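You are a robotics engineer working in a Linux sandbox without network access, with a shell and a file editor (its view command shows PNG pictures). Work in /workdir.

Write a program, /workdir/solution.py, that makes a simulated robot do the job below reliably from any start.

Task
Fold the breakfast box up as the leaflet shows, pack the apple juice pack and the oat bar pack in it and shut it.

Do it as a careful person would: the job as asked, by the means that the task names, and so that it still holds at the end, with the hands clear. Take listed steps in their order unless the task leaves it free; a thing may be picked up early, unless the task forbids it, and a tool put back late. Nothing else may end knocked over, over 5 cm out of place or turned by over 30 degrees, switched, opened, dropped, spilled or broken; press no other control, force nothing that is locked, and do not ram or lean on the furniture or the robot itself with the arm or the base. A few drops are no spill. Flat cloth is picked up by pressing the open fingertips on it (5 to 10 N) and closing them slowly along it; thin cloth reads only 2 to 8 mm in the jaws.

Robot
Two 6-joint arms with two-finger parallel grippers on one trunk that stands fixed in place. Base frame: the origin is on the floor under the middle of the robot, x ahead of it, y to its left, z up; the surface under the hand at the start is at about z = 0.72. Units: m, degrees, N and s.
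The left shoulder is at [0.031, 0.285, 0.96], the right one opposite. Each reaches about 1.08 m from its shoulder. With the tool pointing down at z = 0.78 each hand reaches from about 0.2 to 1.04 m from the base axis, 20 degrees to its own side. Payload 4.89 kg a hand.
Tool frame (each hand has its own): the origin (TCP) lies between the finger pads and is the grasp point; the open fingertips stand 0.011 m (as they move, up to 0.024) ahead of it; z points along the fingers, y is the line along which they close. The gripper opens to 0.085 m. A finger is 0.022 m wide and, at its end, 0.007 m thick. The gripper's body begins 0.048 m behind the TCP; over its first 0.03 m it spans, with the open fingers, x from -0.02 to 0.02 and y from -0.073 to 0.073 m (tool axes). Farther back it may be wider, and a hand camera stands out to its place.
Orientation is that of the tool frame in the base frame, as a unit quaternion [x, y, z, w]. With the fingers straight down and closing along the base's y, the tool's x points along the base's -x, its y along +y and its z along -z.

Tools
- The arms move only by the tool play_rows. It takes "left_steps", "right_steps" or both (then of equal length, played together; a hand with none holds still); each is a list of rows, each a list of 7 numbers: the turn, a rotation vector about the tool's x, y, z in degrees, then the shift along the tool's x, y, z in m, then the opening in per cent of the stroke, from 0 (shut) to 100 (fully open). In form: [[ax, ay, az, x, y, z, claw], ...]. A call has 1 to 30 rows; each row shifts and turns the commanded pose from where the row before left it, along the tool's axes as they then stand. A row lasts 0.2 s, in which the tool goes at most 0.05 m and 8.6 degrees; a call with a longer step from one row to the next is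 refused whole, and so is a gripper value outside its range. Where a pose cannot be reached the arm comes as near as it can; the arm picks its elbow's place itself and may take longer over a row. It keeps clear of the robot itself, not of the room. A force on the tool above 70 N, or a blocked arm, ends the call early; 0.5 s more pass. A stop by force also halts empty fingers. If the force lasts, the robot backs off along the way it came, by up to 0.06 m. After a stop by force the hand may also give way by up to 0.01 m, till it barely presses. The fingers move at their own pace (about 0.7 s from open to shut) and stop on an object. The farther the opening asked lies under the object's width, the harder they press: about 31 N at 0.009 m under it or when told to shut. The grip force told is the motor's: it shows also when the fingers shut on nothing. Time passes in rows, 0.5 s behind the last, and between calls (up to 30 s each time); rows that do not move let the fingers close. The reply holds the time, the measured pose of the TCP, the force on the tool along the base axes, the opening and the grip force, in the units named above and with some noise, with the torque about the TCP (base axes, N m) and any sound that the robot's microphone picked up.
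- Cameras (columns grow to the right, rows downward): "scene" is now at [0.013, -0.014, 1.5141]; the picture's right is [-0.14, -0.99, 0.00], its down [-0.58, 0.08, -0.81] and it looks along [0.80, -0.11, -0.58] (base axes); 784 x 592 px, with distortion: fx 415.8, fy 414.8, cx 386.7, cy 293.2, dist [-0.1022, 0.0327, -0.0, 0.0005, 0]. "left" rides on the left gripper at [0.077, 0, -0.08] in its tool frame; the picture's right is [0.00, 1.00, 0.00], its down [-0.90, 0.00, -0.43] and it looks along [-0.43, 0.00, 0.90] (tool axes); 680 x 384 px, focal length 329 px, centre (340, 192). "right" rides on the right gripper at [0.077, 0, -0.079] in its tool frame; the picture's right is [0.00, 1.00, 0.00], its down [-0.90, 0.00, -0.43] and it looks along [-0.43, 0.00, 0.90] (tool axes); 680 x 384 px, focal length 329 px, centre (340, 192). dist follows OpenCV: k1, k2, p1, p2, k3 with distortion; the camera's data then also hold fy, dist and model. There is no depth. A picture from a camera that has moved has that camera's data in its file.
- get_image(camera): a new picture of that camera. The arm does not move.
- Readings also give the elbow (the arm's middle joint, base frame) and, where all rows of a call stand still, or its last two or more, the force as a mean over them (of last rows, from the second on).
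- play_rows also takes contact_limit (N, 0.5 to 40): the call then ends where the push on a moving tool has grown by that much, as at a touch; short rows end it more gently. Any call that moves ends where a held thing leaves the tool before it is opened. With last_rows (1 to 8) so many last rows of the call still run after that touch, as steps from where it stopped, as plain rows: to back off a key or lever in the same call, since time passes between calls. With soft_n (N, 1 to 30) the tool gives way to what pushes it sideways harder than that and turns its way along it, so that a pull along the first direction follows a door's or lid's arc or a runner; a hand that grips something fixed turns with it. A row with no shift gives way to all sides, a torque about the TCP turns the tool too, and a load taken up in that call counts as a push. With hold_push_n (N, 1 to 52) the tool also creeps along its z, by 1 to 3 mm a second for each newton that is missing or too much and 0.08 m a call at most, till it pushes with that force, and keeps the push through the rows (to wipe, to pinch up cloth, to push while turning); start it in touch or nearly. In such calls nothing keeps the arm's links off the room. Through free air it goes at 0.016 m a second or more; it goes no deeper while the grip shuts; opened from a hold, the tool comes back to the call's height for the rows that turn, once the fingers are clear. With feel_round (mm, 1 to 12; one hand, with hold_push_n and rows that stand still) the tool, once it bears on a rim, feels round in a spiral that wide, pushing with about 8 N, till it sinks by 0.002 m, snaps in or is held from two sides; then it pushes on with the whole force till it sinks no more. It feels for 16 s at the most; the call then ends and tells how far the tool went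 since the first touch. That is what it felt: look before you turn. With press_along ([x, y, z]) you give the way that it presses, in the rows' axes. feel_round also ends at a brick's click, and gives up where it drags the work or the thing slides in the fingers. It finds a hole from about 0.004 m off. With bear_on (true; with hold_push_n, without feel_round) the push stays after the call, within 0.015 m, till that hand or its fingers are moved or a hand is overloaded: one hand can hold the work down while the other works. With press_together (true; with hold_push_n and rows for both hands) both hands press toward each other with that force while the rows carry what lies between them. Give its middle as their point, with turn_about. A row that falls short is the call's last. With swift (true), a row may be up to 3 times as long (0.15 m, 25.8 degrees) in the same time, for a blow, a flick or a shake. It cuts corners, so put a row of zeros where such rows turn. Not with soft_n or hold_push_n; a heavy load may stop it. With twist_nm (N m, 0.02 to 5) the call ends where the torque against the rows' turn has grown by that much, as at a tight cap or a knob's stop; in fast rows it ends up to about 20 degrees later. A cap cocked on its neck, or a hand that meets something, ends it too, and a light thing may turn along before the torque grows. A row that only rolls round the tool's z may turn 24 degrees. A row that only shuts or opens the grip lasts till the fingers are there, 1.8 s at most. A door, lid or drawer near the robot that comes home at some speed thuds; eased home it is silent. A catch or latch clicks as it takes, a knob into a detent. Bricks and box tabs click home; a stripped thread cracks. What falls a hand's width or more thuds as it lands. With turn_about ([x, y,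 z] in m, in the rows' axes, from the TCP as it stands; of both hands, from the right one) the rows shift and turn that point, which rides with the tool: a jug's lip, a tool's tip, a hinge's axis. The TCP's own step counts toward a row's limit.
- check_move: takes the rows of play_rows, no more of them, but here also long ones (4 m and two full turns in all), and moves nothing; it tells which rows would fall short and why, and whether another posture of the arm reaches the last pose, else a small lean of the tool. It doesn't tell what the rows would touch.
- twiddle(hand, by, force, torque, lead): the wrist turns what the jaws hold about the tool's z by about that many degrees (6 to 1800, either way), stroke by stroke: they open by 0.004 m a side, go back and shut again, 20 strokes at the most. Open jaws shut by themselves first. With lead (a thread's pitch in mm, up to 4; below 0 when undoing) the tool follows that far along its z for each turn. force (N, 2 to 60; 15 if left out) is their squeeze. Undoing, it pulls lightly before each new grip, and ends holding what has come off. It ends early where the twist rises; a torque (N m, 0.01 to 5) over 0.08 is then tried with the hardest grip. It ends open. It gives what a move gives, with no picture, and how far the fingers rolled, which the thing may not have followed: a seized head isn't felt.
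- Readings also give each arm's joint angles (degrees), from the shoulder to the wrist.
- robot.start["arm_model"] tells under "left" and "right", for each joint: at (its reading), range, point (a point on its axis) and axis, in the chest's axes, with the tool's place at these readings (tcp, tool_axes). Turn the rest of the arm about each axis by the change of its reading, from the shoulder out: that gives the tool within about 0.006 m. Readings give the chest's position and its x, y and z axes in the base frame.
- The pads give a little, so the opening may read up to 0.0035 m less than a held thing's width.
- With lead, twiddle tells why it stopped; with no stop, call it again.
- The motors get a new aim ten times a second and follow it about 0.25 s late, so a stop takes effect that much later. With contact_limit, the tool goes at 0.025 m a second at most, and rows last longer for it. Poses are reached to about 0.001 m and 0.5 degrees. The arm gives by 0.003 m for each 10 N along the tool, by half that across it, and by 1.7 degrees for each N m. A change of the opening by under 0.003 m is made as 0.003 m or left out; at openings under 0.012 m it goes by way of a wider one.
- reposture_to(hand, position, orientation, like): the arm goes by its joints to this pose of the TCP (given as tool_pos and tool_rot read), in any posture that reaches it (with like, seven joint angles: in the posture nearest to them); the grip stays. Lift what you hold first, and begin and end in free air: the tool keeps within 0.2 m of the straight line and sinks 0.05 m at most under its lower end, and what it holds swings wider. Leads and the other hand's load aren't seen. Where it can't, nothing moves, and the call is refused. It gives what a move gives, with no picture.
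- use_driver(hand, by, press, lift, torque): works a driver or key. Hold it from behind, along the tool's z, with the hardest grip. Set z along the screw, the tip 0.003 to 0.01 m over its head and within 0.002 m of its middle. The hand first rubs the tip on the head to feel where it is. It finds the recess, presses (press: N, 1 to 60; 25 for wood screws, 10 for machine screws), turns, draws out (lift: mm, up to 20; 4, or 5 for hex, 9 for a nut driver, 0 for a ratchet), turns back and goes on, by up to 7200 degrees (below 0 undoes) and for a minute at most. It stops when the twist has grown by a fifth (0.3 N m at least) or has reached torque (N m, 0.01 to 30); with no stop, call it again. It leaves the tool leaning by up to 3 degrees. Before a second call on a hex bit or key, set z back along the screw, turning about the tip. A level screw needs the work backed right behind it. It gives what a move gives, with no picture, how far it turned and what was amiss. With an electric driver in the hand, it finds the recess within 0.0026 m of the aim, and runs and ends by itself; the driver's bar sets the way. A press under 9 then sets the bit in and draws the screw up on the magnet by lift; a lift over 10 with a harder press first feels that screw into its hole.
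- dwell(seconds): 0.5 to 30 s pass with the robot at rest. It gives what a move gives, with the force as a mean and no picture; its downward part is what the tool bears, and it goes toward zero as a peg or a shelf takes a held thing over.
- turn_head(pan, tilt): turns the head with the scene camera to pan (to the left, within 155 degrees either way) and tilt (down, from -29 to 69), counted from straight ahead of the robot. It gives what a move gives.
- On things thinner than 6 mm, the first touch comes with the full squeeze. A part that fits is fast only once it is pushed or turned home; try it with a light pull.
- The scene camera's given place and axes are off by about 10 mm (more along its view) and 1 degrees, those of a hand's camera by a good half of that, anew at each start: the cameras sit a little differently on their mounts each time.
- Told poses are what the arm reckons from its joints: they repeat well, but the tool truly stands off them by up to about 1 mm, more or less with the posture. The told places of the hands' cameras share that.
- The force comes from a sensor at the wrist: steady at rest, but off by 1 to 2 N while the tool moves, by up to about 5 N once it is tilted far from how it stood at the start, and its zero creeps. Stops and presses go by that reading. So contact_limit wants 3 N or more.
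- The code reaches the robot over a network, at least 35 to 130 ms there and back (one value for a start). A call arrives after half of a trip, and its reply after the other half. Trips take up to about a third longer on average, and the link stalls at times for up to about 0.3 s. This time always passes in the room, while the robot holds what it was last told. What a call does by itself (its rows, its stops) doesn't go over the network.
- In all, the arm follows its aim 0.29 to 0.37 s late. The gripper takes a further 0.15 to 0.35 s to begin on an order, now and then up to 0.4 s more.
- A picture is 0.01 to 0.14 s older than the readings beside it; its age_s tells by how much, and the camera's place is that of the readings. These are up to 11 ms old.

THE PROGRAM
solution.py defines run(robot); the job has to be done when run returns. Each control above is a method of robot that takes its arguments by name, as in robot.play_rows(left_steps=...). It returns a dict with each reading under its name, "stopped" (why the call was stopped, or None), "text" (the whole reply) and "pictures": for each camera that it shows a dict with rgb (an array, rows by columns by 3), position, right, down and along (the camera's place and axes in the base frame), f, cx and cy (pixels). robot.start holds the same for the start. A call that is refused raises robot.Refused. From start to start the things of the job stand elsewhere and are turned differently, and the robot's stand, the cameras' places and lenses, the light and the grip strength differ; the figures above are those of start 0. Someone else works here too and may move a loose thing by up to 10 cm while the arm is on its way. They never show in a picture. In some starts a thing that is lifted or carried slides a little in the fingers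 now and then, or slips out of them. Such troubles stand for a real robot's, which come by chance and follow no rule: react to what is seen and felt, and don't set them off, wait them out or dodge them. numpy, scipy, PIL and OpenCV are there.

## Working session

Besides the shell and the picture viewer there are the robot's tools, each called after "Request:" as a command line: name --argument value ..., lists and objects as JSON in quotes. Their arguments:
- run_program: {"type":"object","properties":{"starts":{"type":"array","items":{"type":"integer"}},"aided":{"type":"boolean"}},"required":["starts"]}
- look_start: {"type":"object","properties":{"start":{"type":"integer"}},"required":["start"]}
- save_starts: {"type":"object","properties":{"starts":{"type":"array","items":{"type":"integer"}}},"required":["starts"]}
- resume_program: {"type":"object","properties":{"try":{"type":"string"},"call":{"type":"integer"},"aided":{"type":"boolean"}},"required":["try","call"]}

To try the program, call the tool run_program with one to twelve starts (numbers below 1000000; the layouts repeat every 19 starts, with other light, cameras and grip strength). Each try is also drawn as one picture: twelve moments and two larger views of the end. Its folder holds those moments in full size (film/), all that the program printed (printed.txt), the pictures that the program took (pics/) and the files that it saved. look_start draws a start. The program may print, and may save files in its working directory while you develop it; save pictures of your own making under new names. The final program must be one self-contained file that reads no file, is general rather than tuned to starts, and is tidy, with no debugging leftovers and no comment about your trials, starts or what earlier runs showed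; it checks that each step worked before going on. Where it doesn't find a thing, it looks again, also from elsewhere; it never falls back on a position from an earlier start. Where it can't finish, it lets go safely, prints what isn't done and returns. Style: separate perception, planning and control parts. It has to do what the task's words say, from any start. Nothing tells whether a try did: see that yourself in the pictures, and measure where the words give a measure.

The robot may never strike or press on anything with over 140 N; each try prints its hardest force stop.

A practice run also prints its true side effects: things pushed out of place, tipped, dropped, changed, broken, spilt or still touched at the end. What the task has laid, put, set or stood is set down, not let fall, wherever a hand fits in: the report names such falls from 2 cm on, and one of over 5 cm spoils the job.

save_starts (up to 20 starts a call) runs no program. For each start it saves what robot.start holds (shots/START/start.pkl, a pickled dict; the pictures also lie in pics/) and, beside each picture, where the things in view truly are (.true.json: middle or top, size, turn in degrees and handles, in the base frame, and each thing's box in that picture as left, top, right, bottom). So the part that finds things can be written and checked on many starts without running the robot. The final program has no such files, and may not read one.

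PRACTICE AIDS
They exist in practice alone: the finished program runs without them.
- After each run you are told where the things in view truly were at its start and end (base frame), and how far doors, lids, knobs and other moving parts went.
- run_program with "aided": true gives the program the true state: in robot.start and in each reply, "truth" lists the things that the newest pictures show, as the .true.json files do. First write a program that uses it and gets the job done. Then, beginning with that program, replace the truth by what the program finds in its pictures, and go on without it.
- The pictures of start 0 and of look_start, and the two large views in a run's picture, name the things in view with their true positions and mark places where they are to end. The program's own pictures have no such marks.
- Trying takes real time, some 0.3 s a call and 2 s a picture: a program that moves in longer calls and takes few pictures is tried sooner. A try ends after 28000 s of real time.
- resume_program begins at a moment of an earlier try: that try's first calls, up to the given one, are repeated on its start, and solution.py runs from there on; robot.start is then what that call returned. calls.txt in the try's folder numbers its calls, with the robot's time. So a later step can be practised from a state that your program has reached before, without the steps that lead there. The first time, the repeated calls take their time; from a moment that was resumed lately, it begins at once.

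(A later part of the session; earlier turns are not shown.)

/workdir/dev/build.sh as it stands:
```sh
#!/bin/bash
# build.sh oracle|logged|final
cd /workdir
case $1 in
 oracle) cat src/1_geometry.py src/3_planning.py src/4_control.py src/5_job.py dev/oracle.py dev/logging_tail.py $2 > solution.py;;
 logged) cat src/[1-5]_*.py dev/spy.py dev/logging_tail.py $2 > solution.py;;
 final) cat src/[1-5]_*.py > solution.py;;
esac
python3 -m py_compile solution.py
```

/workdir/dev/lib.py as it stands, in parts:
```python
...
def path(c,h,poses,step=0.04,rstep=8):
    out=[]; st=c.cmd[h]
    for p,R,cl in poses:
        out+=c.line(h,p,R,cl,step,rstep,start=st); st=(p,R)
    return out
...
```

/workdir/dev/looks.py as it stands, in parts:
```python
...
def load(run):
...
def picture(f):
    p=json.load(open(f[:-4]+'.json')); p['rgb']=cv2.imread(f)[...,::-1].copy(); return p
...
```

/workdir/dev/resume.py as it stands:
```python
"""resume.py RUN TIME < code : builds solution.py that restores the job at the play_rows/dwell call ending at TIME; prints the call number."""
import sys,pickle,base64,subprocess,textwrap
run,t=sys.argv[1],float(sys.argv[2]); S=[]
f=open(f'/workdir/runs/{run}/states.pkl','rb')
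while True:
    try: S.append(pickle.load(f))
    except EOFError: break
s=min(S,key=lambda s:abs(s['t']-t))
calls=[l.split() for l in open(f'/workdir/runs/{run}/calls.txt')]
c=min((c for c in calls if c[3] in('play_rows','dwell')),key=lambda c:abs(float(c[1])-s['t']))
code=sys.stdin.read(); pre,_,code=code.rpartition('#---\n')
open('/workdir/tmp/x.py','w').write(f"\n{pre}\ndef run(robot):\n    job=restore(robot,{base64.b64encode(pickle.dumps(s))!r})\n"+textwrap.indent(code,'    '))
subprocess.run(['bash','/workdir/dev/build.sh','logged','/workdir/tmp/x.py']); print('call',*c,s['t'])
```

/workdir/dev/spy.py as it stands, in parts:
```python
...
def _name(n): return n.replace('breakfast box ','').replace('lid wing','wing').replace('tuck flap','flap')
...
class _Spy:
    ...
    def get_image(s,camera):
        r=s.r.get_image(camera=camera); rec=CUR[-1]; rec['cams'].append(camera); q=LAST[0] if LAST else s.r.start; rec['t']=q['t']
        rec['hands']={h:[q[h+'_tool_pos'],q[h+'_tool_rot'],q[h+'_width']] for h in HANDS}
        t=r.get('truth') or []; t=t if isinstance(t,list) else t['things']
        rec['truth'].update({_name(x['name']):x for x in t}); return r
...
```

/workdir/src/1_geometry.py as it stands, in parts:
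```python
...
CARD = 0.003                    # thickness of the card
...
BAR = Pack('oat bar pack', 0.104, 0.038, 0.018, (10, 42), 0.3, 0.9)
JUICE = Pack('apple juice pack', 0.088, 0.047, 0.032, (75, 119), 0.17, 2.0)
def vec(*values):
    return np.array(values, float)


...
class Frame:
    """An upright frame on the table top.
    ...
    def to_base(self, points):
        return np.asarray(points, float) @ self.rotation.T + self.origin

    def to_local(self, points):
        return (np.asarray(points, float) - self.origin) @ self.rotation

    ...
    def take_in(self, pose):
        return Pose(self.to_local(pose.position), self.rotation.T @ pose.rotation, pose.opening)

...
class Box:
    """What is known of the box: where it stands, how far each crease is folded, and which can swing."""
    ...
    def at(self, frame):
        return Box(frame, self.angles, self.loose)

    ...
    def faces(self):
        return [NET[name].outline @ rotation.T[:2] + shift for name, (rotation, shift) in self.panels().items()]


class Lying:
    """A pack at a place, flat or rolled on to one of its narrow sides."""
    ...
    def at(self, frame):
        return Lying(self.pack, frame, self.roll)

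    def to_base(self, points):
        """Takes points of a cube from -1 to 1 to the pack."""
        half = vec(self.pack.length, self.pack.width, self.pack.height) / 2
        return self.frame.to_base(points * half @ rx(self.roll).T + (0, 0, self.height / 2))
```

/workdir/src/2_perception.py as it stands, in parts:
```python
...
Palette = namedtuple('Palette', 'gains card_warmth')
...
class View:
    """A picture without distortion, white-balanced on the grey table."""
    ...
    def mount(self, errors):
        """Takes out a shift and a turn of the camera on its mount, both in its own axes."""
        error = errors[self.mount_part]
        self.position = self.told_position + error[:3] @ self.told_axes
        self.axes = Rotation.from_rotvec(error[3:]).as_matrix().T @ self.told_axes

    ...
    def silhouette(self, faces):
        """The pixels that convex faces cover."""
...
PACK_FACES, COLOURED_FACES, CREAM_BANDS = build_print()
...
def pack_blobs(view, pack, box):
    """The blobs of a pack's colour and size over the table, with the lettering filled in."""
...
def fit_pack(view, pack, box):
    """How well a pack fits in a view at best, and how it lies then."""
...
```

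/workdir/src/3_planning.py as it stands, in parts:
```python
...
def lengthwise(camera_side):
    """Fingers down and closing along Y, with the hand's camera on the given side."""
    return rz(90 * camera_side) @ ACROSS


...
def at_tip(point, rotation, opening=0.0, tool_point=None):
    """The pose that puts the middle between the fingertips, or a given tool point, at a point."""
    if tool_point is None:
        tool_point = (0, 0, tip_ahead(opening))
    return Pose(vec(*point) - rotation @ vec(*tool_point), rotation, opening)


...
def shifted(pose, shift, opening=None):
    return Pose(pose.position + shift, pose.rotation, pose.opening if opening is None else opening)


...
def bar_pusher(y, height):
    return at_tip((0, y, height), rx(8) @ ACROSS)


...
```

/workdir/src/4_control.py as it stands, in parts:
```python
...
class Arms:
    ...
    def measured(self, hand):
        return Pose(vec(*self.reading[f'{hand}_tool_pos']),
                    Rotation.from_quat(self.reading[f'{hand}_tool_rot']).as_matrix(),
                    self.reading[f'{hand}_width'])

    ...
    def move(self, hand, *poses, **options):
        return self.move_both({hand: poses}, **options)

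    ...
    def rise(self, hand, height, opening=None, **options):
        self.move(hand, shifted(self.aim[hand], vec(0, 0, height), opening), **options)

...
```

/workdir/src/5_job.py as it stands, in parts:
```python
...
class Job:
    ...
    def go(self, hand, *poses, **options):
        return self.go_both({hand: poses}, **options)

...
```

```bash
cd /workdir && python3 - <<'E'
import json,glob,numpy as np
for f in sorted(glob.glob('runs/06*/looks.json')+glob.glob('runs/07*/looks.json')):
    L=json.load(open(f)); out=[]
    last=None
    for l in L:
        T=l['truth']
        if all(k in T for k in('breakfast box','oat bar pack')):
            b=T['breakfast box']; a=np.radians(b['yaw']); R=np.array([[np.cos(a),np.sin(a)],[-np.sin(a),np.cos(a)]])
            p=R@(np.array(T['oat bar pack']['centre'][:2])-b['centre'][:2])
            j=R@(np.array(T['apple juice pack']['centre'][:2])-b['centre'][:2]) if 'apple juice pack' in T else [9,9]
            if abs(p[0])<0.05 and abs(p[1])<0.06:
                s=f"{b['centre'][0]:.3f}:{p[1]*1e3:.0f}"+(f"/{j[1]*1e3:.0f}" if abs(j[0])<.05 else '')
                if s!=last: out.append(s); last=s
    if out: print(f.split('/')[1],*out)
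E
grep -h -A3 "pack_juice.* n=1 " runs/061*/log.txt runs/072*/log.txt | grep "n=6\|n=4" | cut -c1-150
```

```text
061_start100 0.577:-12 0.579:3 0.587:31 0.587:31/-13 0.587:32/-14 0.587:32/-13 0.588:32/-14
061_start101 0.540:-16 0.540:-0 0.549:29 0.549:29/-15 0.545:30/-14 0.546:29/-15 0.546:30/-14
061_start103 0.577:-16 0.577:0 0.586:30 0.586:30/-17 0.583:30/-13 0.583:30/-14
061_start105 0.631:-15 0.632:3 0.641:30 0.641:30/-14 0.641:30/-13 0.640:30/-14 0.641:30/-14 0.641:31/-14 0.642:31/-13 0.647:30/-15 0.646:31/-14
061_start106 0.543:-13 0.543:-12 0.544:2 0.553:29 0.553:29/-15 0.551:30/-14 0.551:30/-15
061_start113 0.543:-16 0.544:2 0.552:30 0.552:30/-14 0.549:30/-14 0.549:31/-14 0.550:30/-14 0.551:30/-15
072_start304 0.578:-17 0.578:1 0.577:1 0.577:1/-16 0.576:1/-15 0.576:1/-16 0.576:2/-15 0.577:1/-16
072_start305 0.629:-13 0.630:2 0.638:30 0.638:30/-15 0.628:33/-10 0.629:34/-10 0.630:33/-11 0.631:33/-11 0.632:33/-11
072_start306 0.544:-14 0.545:-0 0.553:30 0.553:30/-16 0.550:31/-14 0.551:31/-14
072_start307 0.581:-16 0.581:1 0.581:1/-15 0.580:1/-15 0.579:1/-15 0.579:1/-16 0.580:1/-16 0.582:1/-16
072_start308 0.580:-14 0.582:3 0.581:3 0.581:3/-15 0.581:3/-13 0.582:3/-14 0.583:2/-14
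072_start309 0.580:-16 0.580:1 0.579:1 0.579:1/-16 0.578:2/-14 0.578:1/-14 0.578:0/-15 0.578:1/-15
   522.9 set_down:1792<put_in_box:1821 l n=6 e=[-0.2  0.1  0.2] F=[0.4, -0.5, -1.4] w=47.4 g=3.1  
   524.6 set_down:1793<put_in_box:1821 l n=4 e=[0.3 0.  0. ] F=[0.2, -0.4, -0.2] w=51.8 g=0.1  
   561.4 set_down:1792<put_in_box:1821 l n=6 e=[-0.1 -0.6  5.6] F=[0.4, -0.1, -1.4] w=46.8 g=2.1  stopped in row 5 (left hand): the force on the tool 
   562.5 set_down:1793<put_in_box:1821 l n=4 e=[0.5 0.  0.5] F=[0.7, 0.7, 1.2] w=49.6 g=0.1  stopped in row 1 (left hand): the force on the tool passe
   475.6 set_down:1792<put_in_box:1821 l n=6 e=[0.2 0.2 4.1] F=[-0.2, 0.3, -0.5] w=46.8 g=2.1  stopped in row 6 (left hand): the force on the tool cha
   477.3 set_down:1793<put_in_box:1821 l n=4 e=[0.1 0.  0.1] F=[0.7, -0.3, 0.6] w=52.3 g=0.1  
   518.2 set_down:1792<put_in_box:1821 l n=6 e=[-0.3  0.1 -0.1] F=[-0.5, 0.1, -1.5] w=46.7 g=2.4  
   519.9 set_down:1793<put_in_box:1821 l n=4 e=[ 0.2 -0.1  0.1] F=[0.5, 0.1, 0.0] w=52.5 g=0.0  
   572.5 set_down:1792<put_in_box:1821 l n=6 e=[ 0.4 -0.4  0.4] F=[-0.2, 0.3, -2.2] w=46.8 g=4.4  
   574.3 set_down:1793<put_in_box:1821 l n=4 e=[0.1 0.  0. ] F=[0.4, -0.3, -0.4] w=52.5 g=0.1  
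   484.5 set_down:1792<put_in_box:1821 l n=6 e=[-0.   0.3 -0.1] F=[0.3, -0.1, -1.0] w=46.1 g=2.6  
   487.1 set_down:1793<put_in_box:1821 l n=4 e=[ 0.  -0.9 -0.1] F=[0.2, -0.3, 0.7] w=51.8 g=0.1  
```

```bash
cd /workdir && cat dev/model.py | head -80; python3 dev/looks.py 072_start305 "[56,65,67]"
```

```text
import numpy as np, pickle, cv2
from scipy.spatial.transform import Rotation as Rot
from lib import *
S17=pickle.load(open('/workdir/shots/17/start.pkl','rb'))
AM=S17['arm_model']; CH=A(0,0,0.96)
def fk(h,q):
    m=AM[h]; R=np.eye(3); t=np.zeros(3); pts=[]; axs=[]
    for i in range(7):
        p=A(*m['point'][i]); a=A(*m['axis'][i])
        pts.append(R@p+t+CH); axs.append(R@a)
        if i==2: continue
        Q=Rot.from_rotvec(a/np.linalg.norm(a)*np.radians(q[i]-m['at'][i])).as_matrix()
        t=t+R@(p-Q@p); R=R@Q
    return R@A(*m['tcp'])+t+CH, R@np.array(m['tool_axes']).T, np.array(pts), np.array(axs)
def ik(h,p,R,q):
    q=np.array(q,float); rng=np.array(AM[h]['range'])
    for it in range(60):
        P,Q,pts,axs=fk(h,q)
        e=np.r_[p-P,0.3*Rot.from_matrix(R@Q.T).as_rotvec()]
        if np.linalg.norm(e)<1e-4: break
        J=np.vstack([np.cross(axs,P-pts).T,0.3*axs.T])
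        d=J.T@np.linalg.solve(J@J.T+1e-4*np.eye(6),e)
        d*=min(1,0.2/np.abs(d).max())
        q=np.clip(q+np.degrees(d),rng[:,0],rng[:,1])
    return q,np.linalg.norm(e)
def mir(P): return [(-x,y) for x,y in P][::-1]
EAR=[(90,62),(140,62),(144,65.5),(144,109.5),(119,123.3),(90,125.3)]
WING=[(82,130),(92,131.5),(102,135),(112,142),(122,152),(133,167),(142.5,181),(142.5,214),(82,235)]
rect=lambda a,b,c,d:[(a,c),(b,c),(b,d),(a,d)]
PAN={'floor':(None,None,None,rect(-93.2,93.2,-59,59)),
 'fw':('floor',(0,-59),(-1,0),rect(-90,90,-127.3,-59)),
 'bw':('floor',(0,59),(1,0),rect(-90,90,59,128)),
 'l':('bw',(0,128),(1,0),rect(-82,82,128,242.5)),
 'tf':('l',(0,242.5),(1,0),[(-78,242.5),(78,242.5),(78,290),(66,304),(-66,304),(-78,290)])}
for s,n in ((1,'r'),(-1,'l')):
    m=(lambda P:P) if s>0 else mir
    PAN[n+'fe']=('fw',(89.9*s,0),(0,-s),m([(x,-y) for x,y in EAR]))
    PAN[n+'be']=('bw',(89.9*s,0),(0,-s),m(EAR))
    PAN[n+'ow']=('floor',(93.2*s,0),(0,-s),m(rect(93.2,162.3,-60.2,60.2)))
    PAN[n+'wt']=(n+'ow',(162.3*s,0),(0,-s),m(rect(162.3,169.1,-57,57)))
    PAN[n+'iw']=(n+'wt',(169.1*s,0),(0,-s),m([(169.1,-56.5),(234,-53),(234,53),(169.1,56.5)]))
    PAN[n+'lw']=('l',(82*s,0),(0,-s),m(WING))
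def frames(ang):
    F={}
    for k,(par,piv,ax,_) in PAN.items():
        if par is None: F[k]=(np.eye(3),A(0,0,0.0015)); continue
        R,t=F[par]; Q=Rot.from_rotvec(A(*ax,0)*np.radians(ang.get(k,0))).as_matrix(); p=A(*piv,0)/1000
        F[k]=(R@Q,t+R@(p-Q@p))
    return F
def cbox(x,y,z,d=3):
    g=[np.linspace(a,b,max(2,int(abs(b-a)/d)+1)) for a,b in (x,y,z)]
    P=np.stack(np.meshgrid(*g,indexing='ij'),-1); m=np.ones(P.shape[:3],bool); m[1:-1,1:-1,1:-1]=False
    return P[m]
def tip(claw): w=claw/100; return 0.0237-0.013*w**2.5
def cyl(c,a,r,l0,l1,d=10):
    a=A(*a); u=np.cross(a,[0.3,0.5,0.8]); u/=np.linalg.norm(u); v=np.cross(a,u)
    th=np.linspace(0,2*np.pi,int(6.3*r/d)); L=np.linspace(l0,l1,int(abs(l1-l0)/d)+2)
    return (A(*c)+L[:,None,None]*a+r*(np.cos(th)[:,None]*u+np.sin(th)[:,None]*v)).reshape(-1,3)
def gripper(claw):
    w=85*claw/100/2; T=tip(claw)*1000; out=62+11*claw/100; P={}
    for s,n in ((1,'+'),(-1,'-')):
        P['pad'+n]=cbox((-11,11),(s*w,s*(w+6.5)),(T-37.5,T),2)
        P['fing'+n]=cbox((-9,9),(s*(w+6.5),s*(w+13)),(T-45,T-6.5))
        L=[]
        for t in np.linspace(0,1,12):
            z=(T-43)*(1-t)-65*t; y=(w+15)*(1-t)+out*t; yi=(w+1)*(1-t)+10*t
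            xx=13.5 if z>-35 else 17.5 if z>-60 else 20
            L.append(cbox((-xx,xx),(s*yi,s*y),(z,z-0.1),5))
        P['link'+n]=np.vstack(L)
    P['palm']=np.vstack([cbox((-20,20),(-out,out),(-85,-65),6),cbox((-20,20),(-35,35),(-103,-50),6),cyl((0,0,0),(0,0,1),37.5,-200,-103)])
    P['cam']=np.vstack([cbox((65,98),(-16,16),(-117,-85),6),cbox((37,65),(-12,12),(-125,-110),6),cbox((-55,-35),(-18,18),(-122,-85),6)])
    P['wrist']=cyl((0,0,0),(0,0,1),42,-300,-200)
    return {k:v/1000 for k,v in P.items()}
def pdist(P,poly):
    a=np.array(poly,float)/1000; b=np.roll(a,-1,0); d=b-a; q=P[:,None,:2]-a
    t=np.clip((q*d).sum(-1)/(d*d).sum(-1),0,1); D=np.linalg.norm(q-t[...,None]*d,axis=-1).min(1)
    cr=d[:,0]*q[...,1]-d[:,1]*q[...,0]; ins=(cr>=0).all(1)|(cr<=0).all(1)
    return np.hypot(np.where(ins,0,D),np.maximum(abs(P[:,2])-0.0015,0))
def clear(ang,p,R,claw,lim=8,edge=-0.038):
    F=frames(ang); out=[]
```

View /workdir/tmp/a.png

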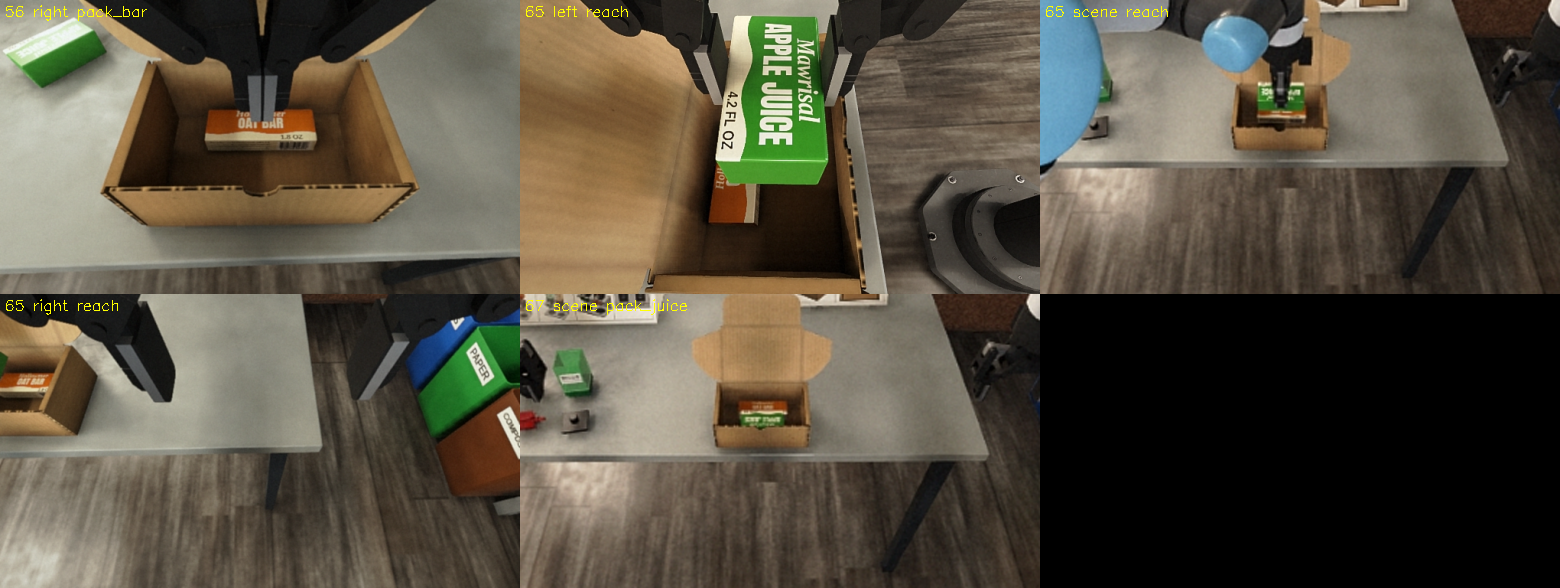

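```bash
cd /workdir/runs && for r in 304 306 308 309; do echo $r; grep "pack_bar:183[789]\|pack_bar:184[01]\|find_pack pack_bar\|find_pack put_in_box" 072_start$r/log.txt | cut -c1-170; done; python3 - <<'E'
import json
for r in (304,307,308,309):
    L=json.load(open(f'/workdir/runs/072_start{r}/looks.json'))
    for l in L[::-1]:
        if 'apple juice pack' in l['truth'] and 'oat bar pack' in l['truth']:
            print(r,l['t'],l['truth']['apple juice pack'],l['truth']['oat bar pack']['centre']); break
E
```

```text
304
409 #40 find_pack pack_bar oat ['scene'] 0.9447 -0.3612 317.4 roll 0 err 5.7 8.8 5.4
467 #50 find_pack put_in_box oat ['right'] 0.5797 -0.0001 91.2 roll 0 err 0.7 1.9 2.2
   470.5 pack_bar:1837<attempt:1441 r n=14 e=[0.1 0.6 0.1] F=[0.4, -0.2, 0.8] w=0.0 g=26.0  
   473.1 pack_bar:1838<attempt:1441 r n=17 e=[-42.1  -0.2   1.1] F=[1.7, -0.7, 0.8] w=0.0 g=25.4  stopped in row 10 (right hand): the force on the tool changed by as much
   474.2 pack_bar:1840<attempt:1441 r n=2 e=[-0.5 -0.4 -1.9] F=[0.4, -0.4, -0.2] w=0.0 g=26.0  
   475.4 pack_bar:1841<attempt:1441 r n=2 e=[ 0.7 -0.1 -0.4] F=[0.8, -0.5, -0.2] w=0.0 g=25.8  
475 #51 find_pack pack_bar oat ['right'] 0.5809 -0.0004 91.2 roll 0 err 2.9 1.6 2.2
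527 #62 find_pack put_in_box app ['left'] 0.5600 -0.0171 270.0 roll 0 err -1.0 -14.1 0.0
306
362 #30 find_pack pack_bar oat ['scene'] 0.8607 -0.1291 347.4 roll 0 err 7.7 -1.1 1.4
416 #40 find_pack put_in_box oat ['right'] 0.5453 0.0017 88.8 roll 0 err 0.3 2.7 -0.2
   419.8 pack_bar:1837<attempt:1441 r n=14 e=[0.3 0.  0. ] F=[0.3, 0.5, 0.3] w=0.0 g=27.6  
   423.9 pack_bar:1838<attempt:1441 r n=17 e=[-0.3 -0.2 -1. ] F=[0.0, 0.0, -0.2] w=0.0 g=27.5  
   424.9 pack_bar:1839<attempt:1441 r n=1 e=[-0.5  0.3 -0.2] F=[0.2, 0.9, 0.2] w=0.0 g=27.5  
   426.0 pack_bar:1840<attempt:1441 r n=2 e=[0.6 0.2 0.1] F=[0.4, 0.0, 0.2] w=0.0 g=27.4  
   427.2 pack_bar:1841<attempt:1441 r n=2 e=[-0.3  0.2  0.2] F=[-0.2, -0.1, 0.0] w=0.0 g=27.4  
427 #41 find_pack pack_bar oat ['right'] 0.5864 -0.0018 91.2 roll 0 err 3.4 0.2 2.2
480 #52 find_pack put_in_box app ['left'] 0.5348 -0.0036 268.8 roll 0 err -1.2 -2.6 0.8
308
462 #49 find_pack pack_bar oat ['scene'] 0.7527 -0.2326 4.8 roll 0 err -0.3 1.4 -1.2
510 #59 find_pack put_in_box oat ['right'] 0.5867 -0.0021 90.0 roll 0 err 1.7 1.9 1.0
   513.8 pack_bar:1837<attempt:1441 r n=14 e=[ 0.5  0.6 -0.4] F=[0.3, -0.2, 0.7] w=0.0 g=16.2  
   516.4 pack_bar:1838<attempt:1441 r n=17 e=[-42.5   1.    1.6] F=[0.3, 0.6, 1.3] w=0.0 g=16.4  stopped in row 10 (right hand): the force on the tool changed by as much 
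   517.5 pack_bar:1840<attempt:1441 r n=2 e=[-0.4 -0.3 -1.4] F=[-0.7, 0.2, 0.0] w=0.0 g=15.7  
   518.6 pack_bar:1841<attempt:1441 r n=2 e=[ 0.3 -0.8 -0.2] F=[-0.2, -0.4, 0.4] w=0.0 g=15.5  
519 #60 find_pack pack_bar oat ['right'] 0.5874 -0.0045 88.8 roll 0 err 3.4 -0.5 -0.2
577 #71 find_pack put_in_box app ['left'] 0.5709 -0.0157 90.0 roll 0 err 2.9 -14.7 0.0
309
369 #34 find_pack pack_bar oat ['scene'] 0.8385 -0.2984 82.2 roll 0 err -4.5 3.6 2.2
416 #44 find_pack put_in_box oat ['right'] 0.5857 0.0034 270.0 roll 0 err 4.7 2.4 1.0
   419.4 pack_bar:1837<attempt:1441 r n=14 e=[-0.7 -0.4  0. ] F=[0.1, 0.4, -0.3] w=0.0 g=22.7  
   421.9 pack_bar:1838<attempt:1441 r n=17 e=[-41.4   1.1   0.9] F=[0.3, 0.2, -0.4] w=0.0 g=22.4  stopped in row 10 (right hand): the force on the tool changed by as much
   423.0 pack_bar:1840<attempt:1441 r n=2 e=[-0.8 -0.3 -0.9] F=[0.1, 0.1, -0.5] w=0.0 g=21.9  
   424.1 pack_bar:1841<attempt:1441 r n=2 e=[-0.1  0.1 -0.4] F=[0.0, 0.0, -0.7] w=0.0 g=22.1  
424 #45 find_pack pack_bar oat ['right'] 0.5820 0.0032 88.8 roll 0 err 2.0 2.2 -0.2
490 #56 find_pack put_in_box app ['left'] 0.5646 -0.0145 92.4 roll 0 err 0.6 -12.5 2.4
304 641.2 {'name': 'apple juice pack', 'centre': [0.561, -0.004, 0.757], 'size': [0.088, 0.047, 0.032], 'yaw': 91.0, 'tilt': 0, 'foot_top_z': [0.741, 0.773]} [0.578, -0.003, 0.732]
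307 638.7 {'name': 'apple juice pack', 'centre': [0.566, -0.007, 0.757], 'size': [0.088, 0.047, 0.032], 'yaw': 89.0, 'tilt': 0, 'foot_top_z': [0.741, 0.773]} [0.583, -0.002, 0.732]
308 690.2 {'name': 'apple juice pack', 'centre': [0.569, -0.002, 0.757], 'size': [0.088, 0.047, 0.032], 'yaw': -90.0, 'tilt': 0, 'foot_top_z': [0.741, 0.773]} [0.585, -0.004, 0.732]
309 603.0 {'name': 'apple juice pack', 'centre': [0.563, -0.002, 0.757], 'size': [0.088, 0.047, 0.032], 'yaw': -90.0, 'tilt': 0, 'foot_top_z': [0.741, 0.773]} [0.579, 0.0, 0.732]
```

```bash
cd /workdir && diff <(sed -n '/def pack_bar/,/def lid_lean/p;/def put_in_box/,/def pack_bar/p' build/src_071/5_job.py) /dev/null | head -70; grep -n "bar_pusher" -A2 build/src_071/3_planning.py; python3 dev/looks.py 072_start307 "[49,50,51,62]"
```

```text
1,51d0
<     def put_in_box(self, pack):
<         """Gives the hand that is then over the box, and how the pack lies in it."""
<         y, lean = PLACE_IN_BOX[pack]
<         for _ in range(4):
<             grip = self.pick_up(self.find_pack(pack))
<             self.look()
<             self.reach({grip.hand: way_into_box(grip, self.box)})
<             if self.holds_pack(grip.hand):
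<                 yaw = 90 - SIDE[grip.hand] * 90
<                 self.go(grip.hand, grip.carrying((0, y, 0.075), yaw, lean))
<                 self.set_down(grip, self.box.frame, (0, y, CARD), yaw, lean)
<                 self.go(grip.hand, grip.carrying((0, -0.015, 0.095), yaw, lean)._replace(opening=grip.loose), step=0.02)
<             lying = self.eyes.find_pack(pack, self.box, [grip.hand])
<             if lying and lies_in(lying, self.box):
<                 return grip.hand, lying
<             self.park()
<         raise Trouble(f'the {pack.name} keeps slipping out of the fingers')
< 
<     def pack_bar(self):
<     def pack_bar(self):
<         """The bar goes to the back wall, which leaves room for the fingers that bring the juice."""
<         hand, _ = self.put_in_box(BAR)
<         self.go(hand, bar_pusher(-0.033, 0.09), bar_pusher(-0.033, 0.009), step=0.03)
<         self.go(hand, bar_pusher(0.01, 0.009), step=0.005)
<         self.go(hand, bar_pusher(-0.005, 0.012), bar_pusher(-0.02, 0.11))
<         self.park()
< 
<     def pack_juice(self):
<         self.put_in_box(JUICE)
<         self.park()
< 
<     # ---- Lid
< 
<     def fold_wings(self):
<         self.look()
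<         for hand in ('right', 'left'):
<             side = SIDE[hand]
<             other, lid = HAND[-side], self.lid_lean()
<             ready = lid_pinch(-side, lid, 0.038, 0.05)
<             self.reach({other: [beside(ready, -side), ready], hand: wing_approach(side, lid)})
<             self.go(other, lid_pinch(-side, lid, 0.038), step=0.015)
<             self.arms.set_opening(other, 0.0)
<             self.go(hand, *wing_folding(side, lid), step=0.03)
<             self.arms.wait(SET_TIME)
<             self.go(hand, *wing_leaving(side, lid))
<             self.arms.set_opening(other, 0.038)
<             self.go(other, ready, beside(ready, -side))
<             self.look({f'{hand} wing': 91, 'lid': lid}, [f'{hand} wing'])
<             self.confirm(f'{hand} wing', 75)
< 
<     def lid_lean(self):
454:def bar_pusher(y, height):
455-    return at_tip((0, y, height), rx(8) @ ACROSS)
456-
```

View /workdir/tmp/a.png

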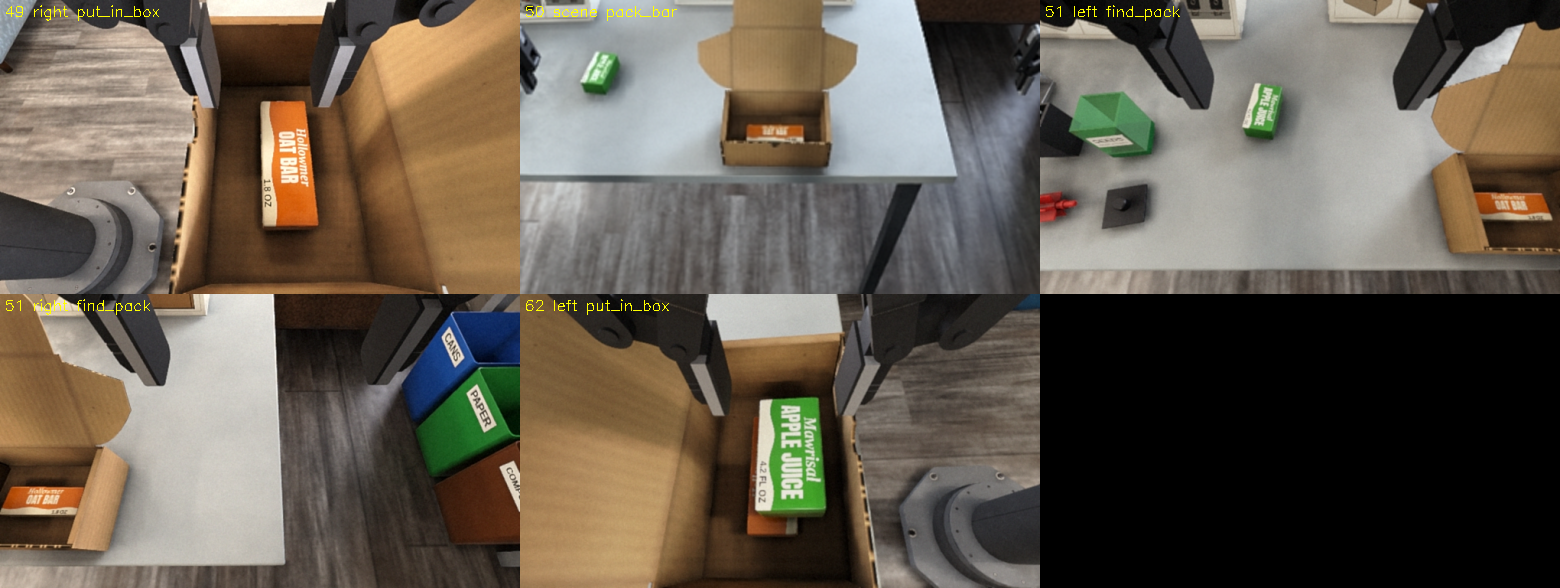

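```bash
cd /workdir/dev && cat ev_in.py | head -40; cat > /workdir/tmp/dbg.py <<'E'
import sys,pickle; sys.path.insert(0,'/workdir/dev')
from looks import *
exec(''.join(open(f'/workdir/src/{n}.py').read() for n in ('1_geometry','2_perception')))
def states(run):
    S=[]; f=open(f'/workdir/runs/{run}/states.pkl','rb')
    while True:
        try: S.append(pickle.load(f))
        except EOFError: return S
def setup(run,i,cam=None):
    L=load(run); l=L[i]; s=min(states(run),key=lambda s:abs(s['t']-l['t'])); cam=cam or l['cams'][0]
    v=View(cam,picture(l['files'][cam]),Palette(*s['palettes'][cam])); v.mount(s['mounts'][0]); b=l['prior']
    return v,Box(Frame(*b[:3]),b[3],b[4]),l
if __name__=='__main__':
    v,box,l=setup('072_start307',49)
    for b in pack_blobs(v,BAR,box): print(b.middle,b.area,b.crowding)
    print(fit_pack(v,BAR,box))
    hidden=v.silhouette(box.faces())
    card=(hidden>0)&(v.hue<60)&((v.rgb[...,1]>0.54*v.rgb[...,0])|(v.value<80))
    m=(v.hue>10)&(v.hue<42)&(v.saturation>.3)&(v.value>40)&~card
    g=np.clip((v.rgb[...,1]/(v.rgb[...,0]+1)-0.3)*500,0,255)
    cv2.imwrite('/workdir/tmp/a.png',np.hstack([m*255,g]).astype(np.uint8))
E
python3 /workdir/tmp/dbg.py
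```

```text
from surveyed import *
ims=[]
for r in sys.argv[1:]:
    L,T,E,box=surveyed(r)
    for i,l in enumerate(L):
        if l['kind']!='locate': continue
        box=true_box(l['truth'],Box(Frame(*l['prior'][:3]),l['prior'][3]))
        if l['caller'][1] not in ('put_in_box','pack_bar'): continue
        T.l=l
        for pack,cam in ((BAR,'right'),(JUICE,'left')):
            t=l['truth'].get(pack.name)
            if not t or abs(box.frame.to_local(t['centre'])).max()>0.06 or np.linalg.norm(box.frame.to_local(l['hands'][cam][0]))>0.2: continue
            v=E.view(cam); q,ly=fit_pack(v,pack,box,CARD); tf=Frame(*t['centre'][:2],t['yaw'])
            e=np.r_[tf.to_local(ly.frame.origin)[:2]*1e3,wrap(ly.frame.yaw-tf.yaw,180)] if ly else np.full(3,99.)
            im=np.clip(v.rgb,0,255).astype(np.uint8)
            if ly:
                for f in ly.to_base(COLOURED_FACES): cv2.polylines(im,[v.project(f).astype(np.int32)],True,(0,0,255))
            ims.append(thumb(im,cam,f'{r[4:]} {i} q{q:.2f} {e.round(0)} {(box.frame.to_local(t["centre"])*1e3).round()}',size=(440,248)))
ims+=[np.zeros_like(ims[0])]*(-len(ims)%4); sheet([ims[i:i+4] for i in range(0,len(ims),4)])
[ 0.58518501 -0.03519654  0.738     ] 1406 0.0
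(np.float64(0.6313426133812303), <__main__.Lying object at 0x7fcec17a4590>)
```

View /workdir/tmp/a.png

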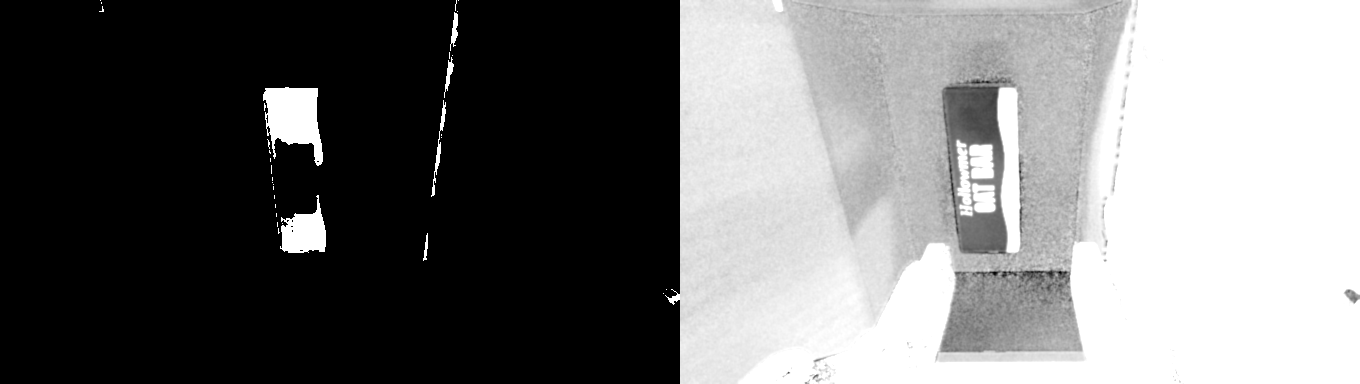

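```bash
cd /workdir/dev && python3 resume.py 072_start305 499.2 <<'E'
def tr(robot):
    t=robot.get_image(camera='scene')['truth']; t=t if isinstance(t,list) else t['things']
    t2=robot.get_image(camera='right')['truth']; t+=t2 if isinstance(t2,list) else t2['things']
    T={_name(x['name']):x for x in t}; b=T['breakfast box']
    return Frame(*b['centre'][:2],b['yaw']),T
#---
job.go('right', bar_pusher(-0.033, 0.009), step=0.005)
for y in (-0.02,-0.01,0,0.005,0.01,0.015,0.02,0.025):
    job.go('right', bar_pusher(y, 0.009), step=0.005)
    f,T=tr(robot); print(y,round(f.x,3),f.to_local(T['oat bar pack']['centre']).round(3) if 'oat bar pack' in T else None, job.arms.reading['right_wrist_force'], f.to_local(T['back wall']['centre']).round(3) if 'back wall' in T else None)
job.box=job.box.at(f)
job.go('right', bar_pusher(-0.005, 0.012)); job.arms.rise('right',0.1)
op=0.0525
job.go('right',at_tip((0,0,0.1),lengthwise(1),op))
for d in (0.02,0.028,0.033,0.036,0.039,0.042,0.045,0.048):
    job.go('right',at_tip((0,-0.002,0.0695-d),lengthwise(1),op),step=0.01)
    y=-0.028 if d<0.021 else -0.024 if d<0.034 else -0.022
    job.go('right',at_tip((0,y,0.0695-d),lengthwise(1),op),step=0.003)
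    f,T=tr(robot); p=f.take_in(job.arms.measured('right')); print(d,'out',round(0.0575+p.position[1]-op/2,4),'box moved',round(f.x-job.box.frame.x,4),job.arms.reading['right_wrist_force'])
    job.box=job.box.at(f)
    job.go('right',at_tip((0,-0.002,0.0695-d),lengthwise(1),op),step=0.01)
E
```

```text
call 345 499.2 s play_rows 499.2
```

Request:
resume_program --try "072_start305" --call 345 --aided true

```text
start 305: the program ran to its end; ended at 556 s after 68 calls; force stops 0; side effects: togo front is still touched; picture: runs/073_start305/film.png
truly, at the start (base frame, m): breakfast box middle [0.774, -0.029, 0.721], turned 152.0 degrees; apple juice pack middle [0.794, 0.243, 0.736], turned 140.0 degrees; breakfast box inside top [0.772, -0.033, 0.723], turned 152.0 degrees; oat bar pack middle [0.883, -0.341, 0.729], turned 172.0 degrees; green hopper middle [0.74, 0.415, 0.767], turned -83.0 degrees; hopper lid middle [0.635, 0.4, 0.733], turned -80.0 degrees; breakfast box right front ear middle [0.715, 0.107, 0.721], turned to -0.0 degrees (shut 90.0, open 0.0); breakfast box right inner wall middle [0.595, 0.067, 0.721], turned to 0.0 degrees (shut 90.0, open 0.0); breakfast box tuck flap middle [0.645, -0.271, 0.721], turned to -0.0 degrees (shut 90.0, open 0.0); breakfast box right wall top middle [0.628, 0.049, 0.721], turned to 0.0 degrees (shut 90.0, open 0.0); breakfast box right outer wall middle [0.661, 0.031, 0.721], turned to -0.0 degrees (shut 90.0, open 0.0); breakfast box left lid wing middle [0.781, -0.244, 0.721], turned to 0.0 degrees (shut 90.0, open 0.0); breakfast box lid middle [0.687, -0.193, 0.721], turned to -0.0 degrees (shut 90.0, open 0.0); paddle wheel middle [0.631, 0.503, 0.738], turned 8.0 degrees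; chute middle [0.73, 0.52, 0.762], turned -85.0 degrees; breakfast box front wall middle [0.818, 0.053, 0.721], turned to 0.0 degrees (shut 90.0, open 0.0)
truly, at the end (base frame, m): breakfast box middle [0.606, 0.003, 0.721], turned -90.0 degrees; apple juice pack middle [0.794, 0.243, 0.736], turned 140.0 degrees; breakfast box inside top [0.61, 0.003, 0.723], turned -90.0 degrees; oat bar pack middle [0.645, 0.0, 0.732], turned -90.0 degrees; breakfast box front wall middle [0.548, 0.003, 0.756], turned to 91.1 degrees (shut 90.0, open 0.0); breakfast box back wall middle [0.665, 0.003, 0.756], turned to 89.6 degrees (shut 90.0, open 0.0); breakfast box left inner wall middle [0.606, 0.089, 0.756], turned to 85.9 degrees (shut 90.0, open 0.0); breakfast box right inner wall middle [0.606, -0.084, 0.756], turned to 85.8 degrees (shut 90.0, open 0.0); breakfast box left front ear middle [0.574, 0.093, 0.754], turned to 89.5 degrees (shut 90.0, open 0.0); breakfast box right front ear middle [0.574, -0.087, 0.754], turned to 89.5 degrees (shut 90.0, open 0.0); breakfast box left outer wall middle [0.606, 0.096, 0.756], turned to 89.6 degrees (shut 90.0, open 0.0); breakfast box right outer wall middle [0.606, -0.091, 0.756], turned to 89.6 degrees (shut 90.0, open 0.0); breakfast box left wall top middle [0.606, 0.093, 0.79], turned to 93.5 degrees (shut 90.0, open 0.0); breakfast box right wall top middle [0.606, -0.087, 0.79], turned to 93.6 degrees (shut 90.0, open 0.0); breakfast box left back ear middle [0.639, 0.093, 0.755], turned to 89.5 degrees (shut 90.0, open 0.0); breakfast box right back ear middle [0.639, -0.087, 0.755], turned to 89.5 degrees (shut 90.0, open 0.0)
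truly, parts that move: breakfast box right front ear turns from 90 (shut) to 0 (open) degrees: -0 at the start, -71 to 153.4 on the way, 89.5 at the end; breakfast box right inner wall turns from 90 (shut) to 0 (open) degrees: 0 at the start, 0 to 109.1 on the way, 85.8 at the end; breakfast box tuck flap turns from 90 (shut) to 0 (open) degrees: -0 at the start, -0 to 0.4 on the way, 0.4 at the end; breakfast box right wall top turns from 90 (shut) to 0 (open) degrees: 0 at the start, 0 to 98.5 on the way, 93.6 at the end; breakfast box right outer wall turns from 90 (shut) to 0 (open) degrees: -0 at the start, -0 to 90.3 on the way, 89.6 at the end; breakfast box left lid wing turns from 90 (shut) to 0 (open) degrees: 0 at the start, 0 to 0.1 on the way, 0.1 at the end; breakfast box lid turns from 90 (shut) to 0 (open) degrees: -0 at the start, -64.6 to 10.4 on the way, -32.7 at the end; breakfast box front wall turns from 90 (shut) to 0 (open) degrees: 0 at the start, 0 to 159 on the way, 91.1 at the end
-0.02 0.63 [0.001 0.008 0.012] [-0.8, -0.3, 0.5] [-0.001  0.06   0.036]
-0.01 0.631 [0.002 0.018 0.012] [-0.6, -0.2, 0.7] [-0.001  0.06   0.036]
0 0.634 [0.002 0.025 0.012] [-1.3, 0.1, 0.7] [-0.001  0.059  0.036]
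0.005 0.634 [0.001 0.03  0.012] [-1.0, -0.2, 0.5] [-0.001  0.059  0.036]
0.01 0.634 [0.001 0.035 0.012] [-0.7, -0.4, 0.7] [-0.001  0.06   0.036]
0.015 0.636 [0.001 0.038 0.012] [-1.1, 0.6, 0.8] [-0.001  0.059  0.036]
0.02 0.64 [0.002 0.039 0.012] [-1.1, -0.1, 0.3] [-0.     0.059  0.036]
0.025 0.646 [0.002 0.038 0.012] [-0.8, -0.2, 0.6] [-0.     0.059  0.036]
0.02 out 0.0142 box moved -0.011 [0.2, 0.3, 0.2]
0.028 out 0.0143 box moved -0.007 [-0.3, 0.2, 0.1]
0.033 out 0.0141 box moved -0.007 [0.0, 0.4, 0.6]
0.036 out 0.0137 box moved -0.004 [0.2, 0.7, 0.2]
0.039 out 0.014 box moved -0.004 [-0.2, 0.1, 0.8]
0.042 out 0.015 box moved -0.006 [-0.5, 0.3, 0.2]
0.045 out 0.0172 box moved -0.008 [-0.2, 0.4, 0.7]
0.048 out 0.011 box moved -0.002 [0.6, 0.7, 3.0]
```

```bash
cd /workdir/dev && cp ../tmp/dbg.py dbg.py && cat > ../tmp/col.py <<'E'
import sys; sys.path.insert(0,'/workdir/dev')
from dbg import *
runs=sorted(os.path.basename(os.path.dirname(f)) for f in glob.glob('/workdir/runs/0[567]*/states.pkl'))
for r in runs:
    try: L=load(r)
    except Exception as e: continue
    for i,l in enumerate(L):
        if l['kind']!='find_pack' or l.get('pack')!=BAR.name or 'prior' not in l: continue
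        t=l['truth'].get(BAR.name)
        b=l['prior']
        if not t or np.hypot(t['centre'][0]-b[0],t['centre'][1]-b[1])>0.06: continue
        try: v,box,l=setup(r,i)
        except Exception as e: print(r,e); continue
        ly=Lying(BAR,Frame(*t['centre'][:2],t['yaw']))
        m=v.silhouette([f+(0,0,CARD) for f in ly.to_base(PACK_FACES)])
        own=(cv2.erode(m,np.ones((9,9)))>0)&(v.saturation>0.7)&(v.value>60)
        card=(v.silhouette(box.faces())>0)&(cv2.dilate(m,np.ones((25,25)))==0)&(v.saturation>0.3)&(v.hue<60)&(v.value>40)
        g=v.rgb[...,1]/v.rgb[...,0]; P=lambda a,m,q:np.percentile(a[m],q).round(2) if m.any() else None
        print(r[4:],i,l['cams'][0][0],'bar g',P(g,own,[5,50,90]),'s',P(v.saturation,own,[10,50]),'v',P(v.value,own,[10,50]).round(),'| card g',P(g,card,[1,5,50]),'s',P(v.saturation,card,[50,95,99]),'bright g',P(g,card&(v.value>80),[.1,1]),'s',P(v.saturation,card&(v.value>80),[99,99.9]))
E
python3 ../tmp/col.py 2>&1 | tail -50
```

```text
start100 43 r bar g [0.44 0.49 0.54] s [0.78 0.83] v [165. 181.] | card g [0.59 0.65 0.73] s [0.54 0.62 0.7 ] bright g [0.66 0.67] s [0.61 0.64]
start101 42 r bar g [0.44 0.48 0.54] s [0.8  0.86] v [155. 183.] | card g [0.58 0.65 0.76] s [0.51 0.63 0.71] bright g [0.67 0.68] s [0.59 0.61]
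start103 41 r bar g [0.4  0.44 0.51] s [0.84 0.91] v [125. 144.] | card g [0.56 0.61 0.78] s [0.47 0.67 0.75] bright g [0.65 0.66] s [0.61 0.64]
start105 51 r bar g [0.44 0.47 0.54] s [0.84 0.9 ] v [166. 195.] | card g [0.58 0.62 0.78] s [0.47 0.65 0.7 ] bright g [0.65 0.67] s [0.59 0.62]
start106 60 r bar g [0.41 0.45 0.49] s [0.78 0.87] v [106. 125.] | card g [0.64 0.66 0.82] s [0.37 0.6  0.63] bright g [0.66 0.69] s [0.57 0.61]
start113 45 r bar g [0.41 0.44 0.51] s [0.84 0.91] v [115. 148.] | card g [0.58 0.63 0.75] s [0.51 0.64 0.71] bright g [0.65 0.67] s [0.6  0.62]
start304 50 r bar g [0.42 0.44 0.48] s [0.83 0.89] v [111. 150.] | card g [0.58 0.64 0.79] s [0.46 0.62 0.71] bright g [0.65 0.68] s [0.58 0.62]
start304 51 r bar g [0.43 0.46 0.51] s [0.79 0.86] v [131. 168.] | card g [0.59 0.61 0.76] s [0.5  0.67 0.7 ] bright g [0.63 0.64] s [0.64 0.66]
start305 55 r bar g [0.43 0.46 0.5 ] s [0.84 0.9 ] v [126. 159.] | card g [0.59 0.64 0.8 ] s [0.43 0.63 0.71] bright g [0.66 0.68] s [0.59 0.62]
start305 56 r bar g [0.41 0.45 0.5 ] s [0.82 0.92] v [110. 144.] | card g [0.58 0.61 0.76] s [0.51 0.68 0.72] bright g [0.64 0.65] s [0.64 0.65]
start306 40 r bar g [0.43 0.45 0.52] s [0.83 0.9 ] v [153. 177.] | card g [0.58 0.63 0.75] s [0.5  0.62 0.69] bright g [0.66 0.68] s [0.59 0.62]
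start306 41 r bar g [0.42 0.46 0.52] s [0.83 0.91] v [146. 180.] | card g [0.58 0.61 0.73] s [0.53 0.66 0.7 ] bright g [0.65 0.66] s [0.61 0.63]
start307 49 r bar g [0.45 0.51 0.56] s [0.78 0.83] v [190. 213.] | card g [0.58 0.63 0.74] s [0.53 0.63 0.71] bright g [0.62 0.65] s [0.62 0.66]
start307 50 s bar g [0.45 0.49 0.57] s [0.72 0.85] v [167. 176.] | card g [0.68 0.7  0.77] s [0.5  0.57 0.59] bright g [0.68 0.69] s [0.58 0.6 ]
start307 51 l bar g [0.43 0.46 0.53] s [0.77 0.9 ] v [137. 163.] | card g [0.65 0.68 0.77] s [0.49 0.59 0.62] bright g [0.68 0.69] s [0.58 0.6 ]
start308 59 r bar g [0.41 0.45 0.51] s [0.84 0.89] v [134. 161.] | card g [0.58 0.64 0.8 ] s [0.4  0.63 0.7 ] bright g [0.66 0.67] s [0.59 0.61]
start308 60 r bar g [0.43 0.45 0.5 ] s [0.82 0.9 ] v [141. 166.] | card g [0.57 0.6  0.76] s [0.48 0.67 0.72] bright g [0.64 0.65] s [0.63 0.64]
start309 44 r bar g [0.41 0.46 0.49] s [0.8  0.87] v [127. 147.] | card g [0.59 0.65 0.8 ] s [0.43 0.62 0.71] bright g [0.66 0.66] s [0.61 0.62]
start309 45 r bar g [0.44 0.46 0.5 ] s [0.8  0.85] v [138. 155.] | card g [0.58 0.6  0.76] s [0.52 0.7  0.72] bright g [0.63 0.64] s [0.65 0.66]
```

```bash
cd /workdir/dev && python3 resume.py 072_start305 559.7 <<'E'
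def tr(robot):
    t=robot.get_image(camera='left')['truth']; t=t if isinstance(t,list) else t['things']
    t2=robot.get_image(camera='scene')['truth']; t+=t2 if isinstance(t2,list) else t2['things']
    T={_name(x['name']):x for x in t}; b=T['breakfast box']
    return Frame(*b['centre'][:2],b['yaw']),T
#---
for k in range(8):
    f,T=tr(robot); p=f.take_in(job.arms.measured('left'))
    print(k,round(f.x,3),'tcp',(p.position*1e3).round(1),*((f.to_local(T[n]['centre'])*1e3).round() if n in T else None for n in (BAR.name,JUICE.name)),T[JUICE.name].get('tilt'),job.arms.reading['left_wrist_force'],job.arms.reading['left_moment'])
    if k<7: job.arms.move('left',shifted(job.arms.aim['left'],vec(0,0,-0.002)),settle=2)
E
```

```text
call 392 559.7 s play_rows 559.7
```

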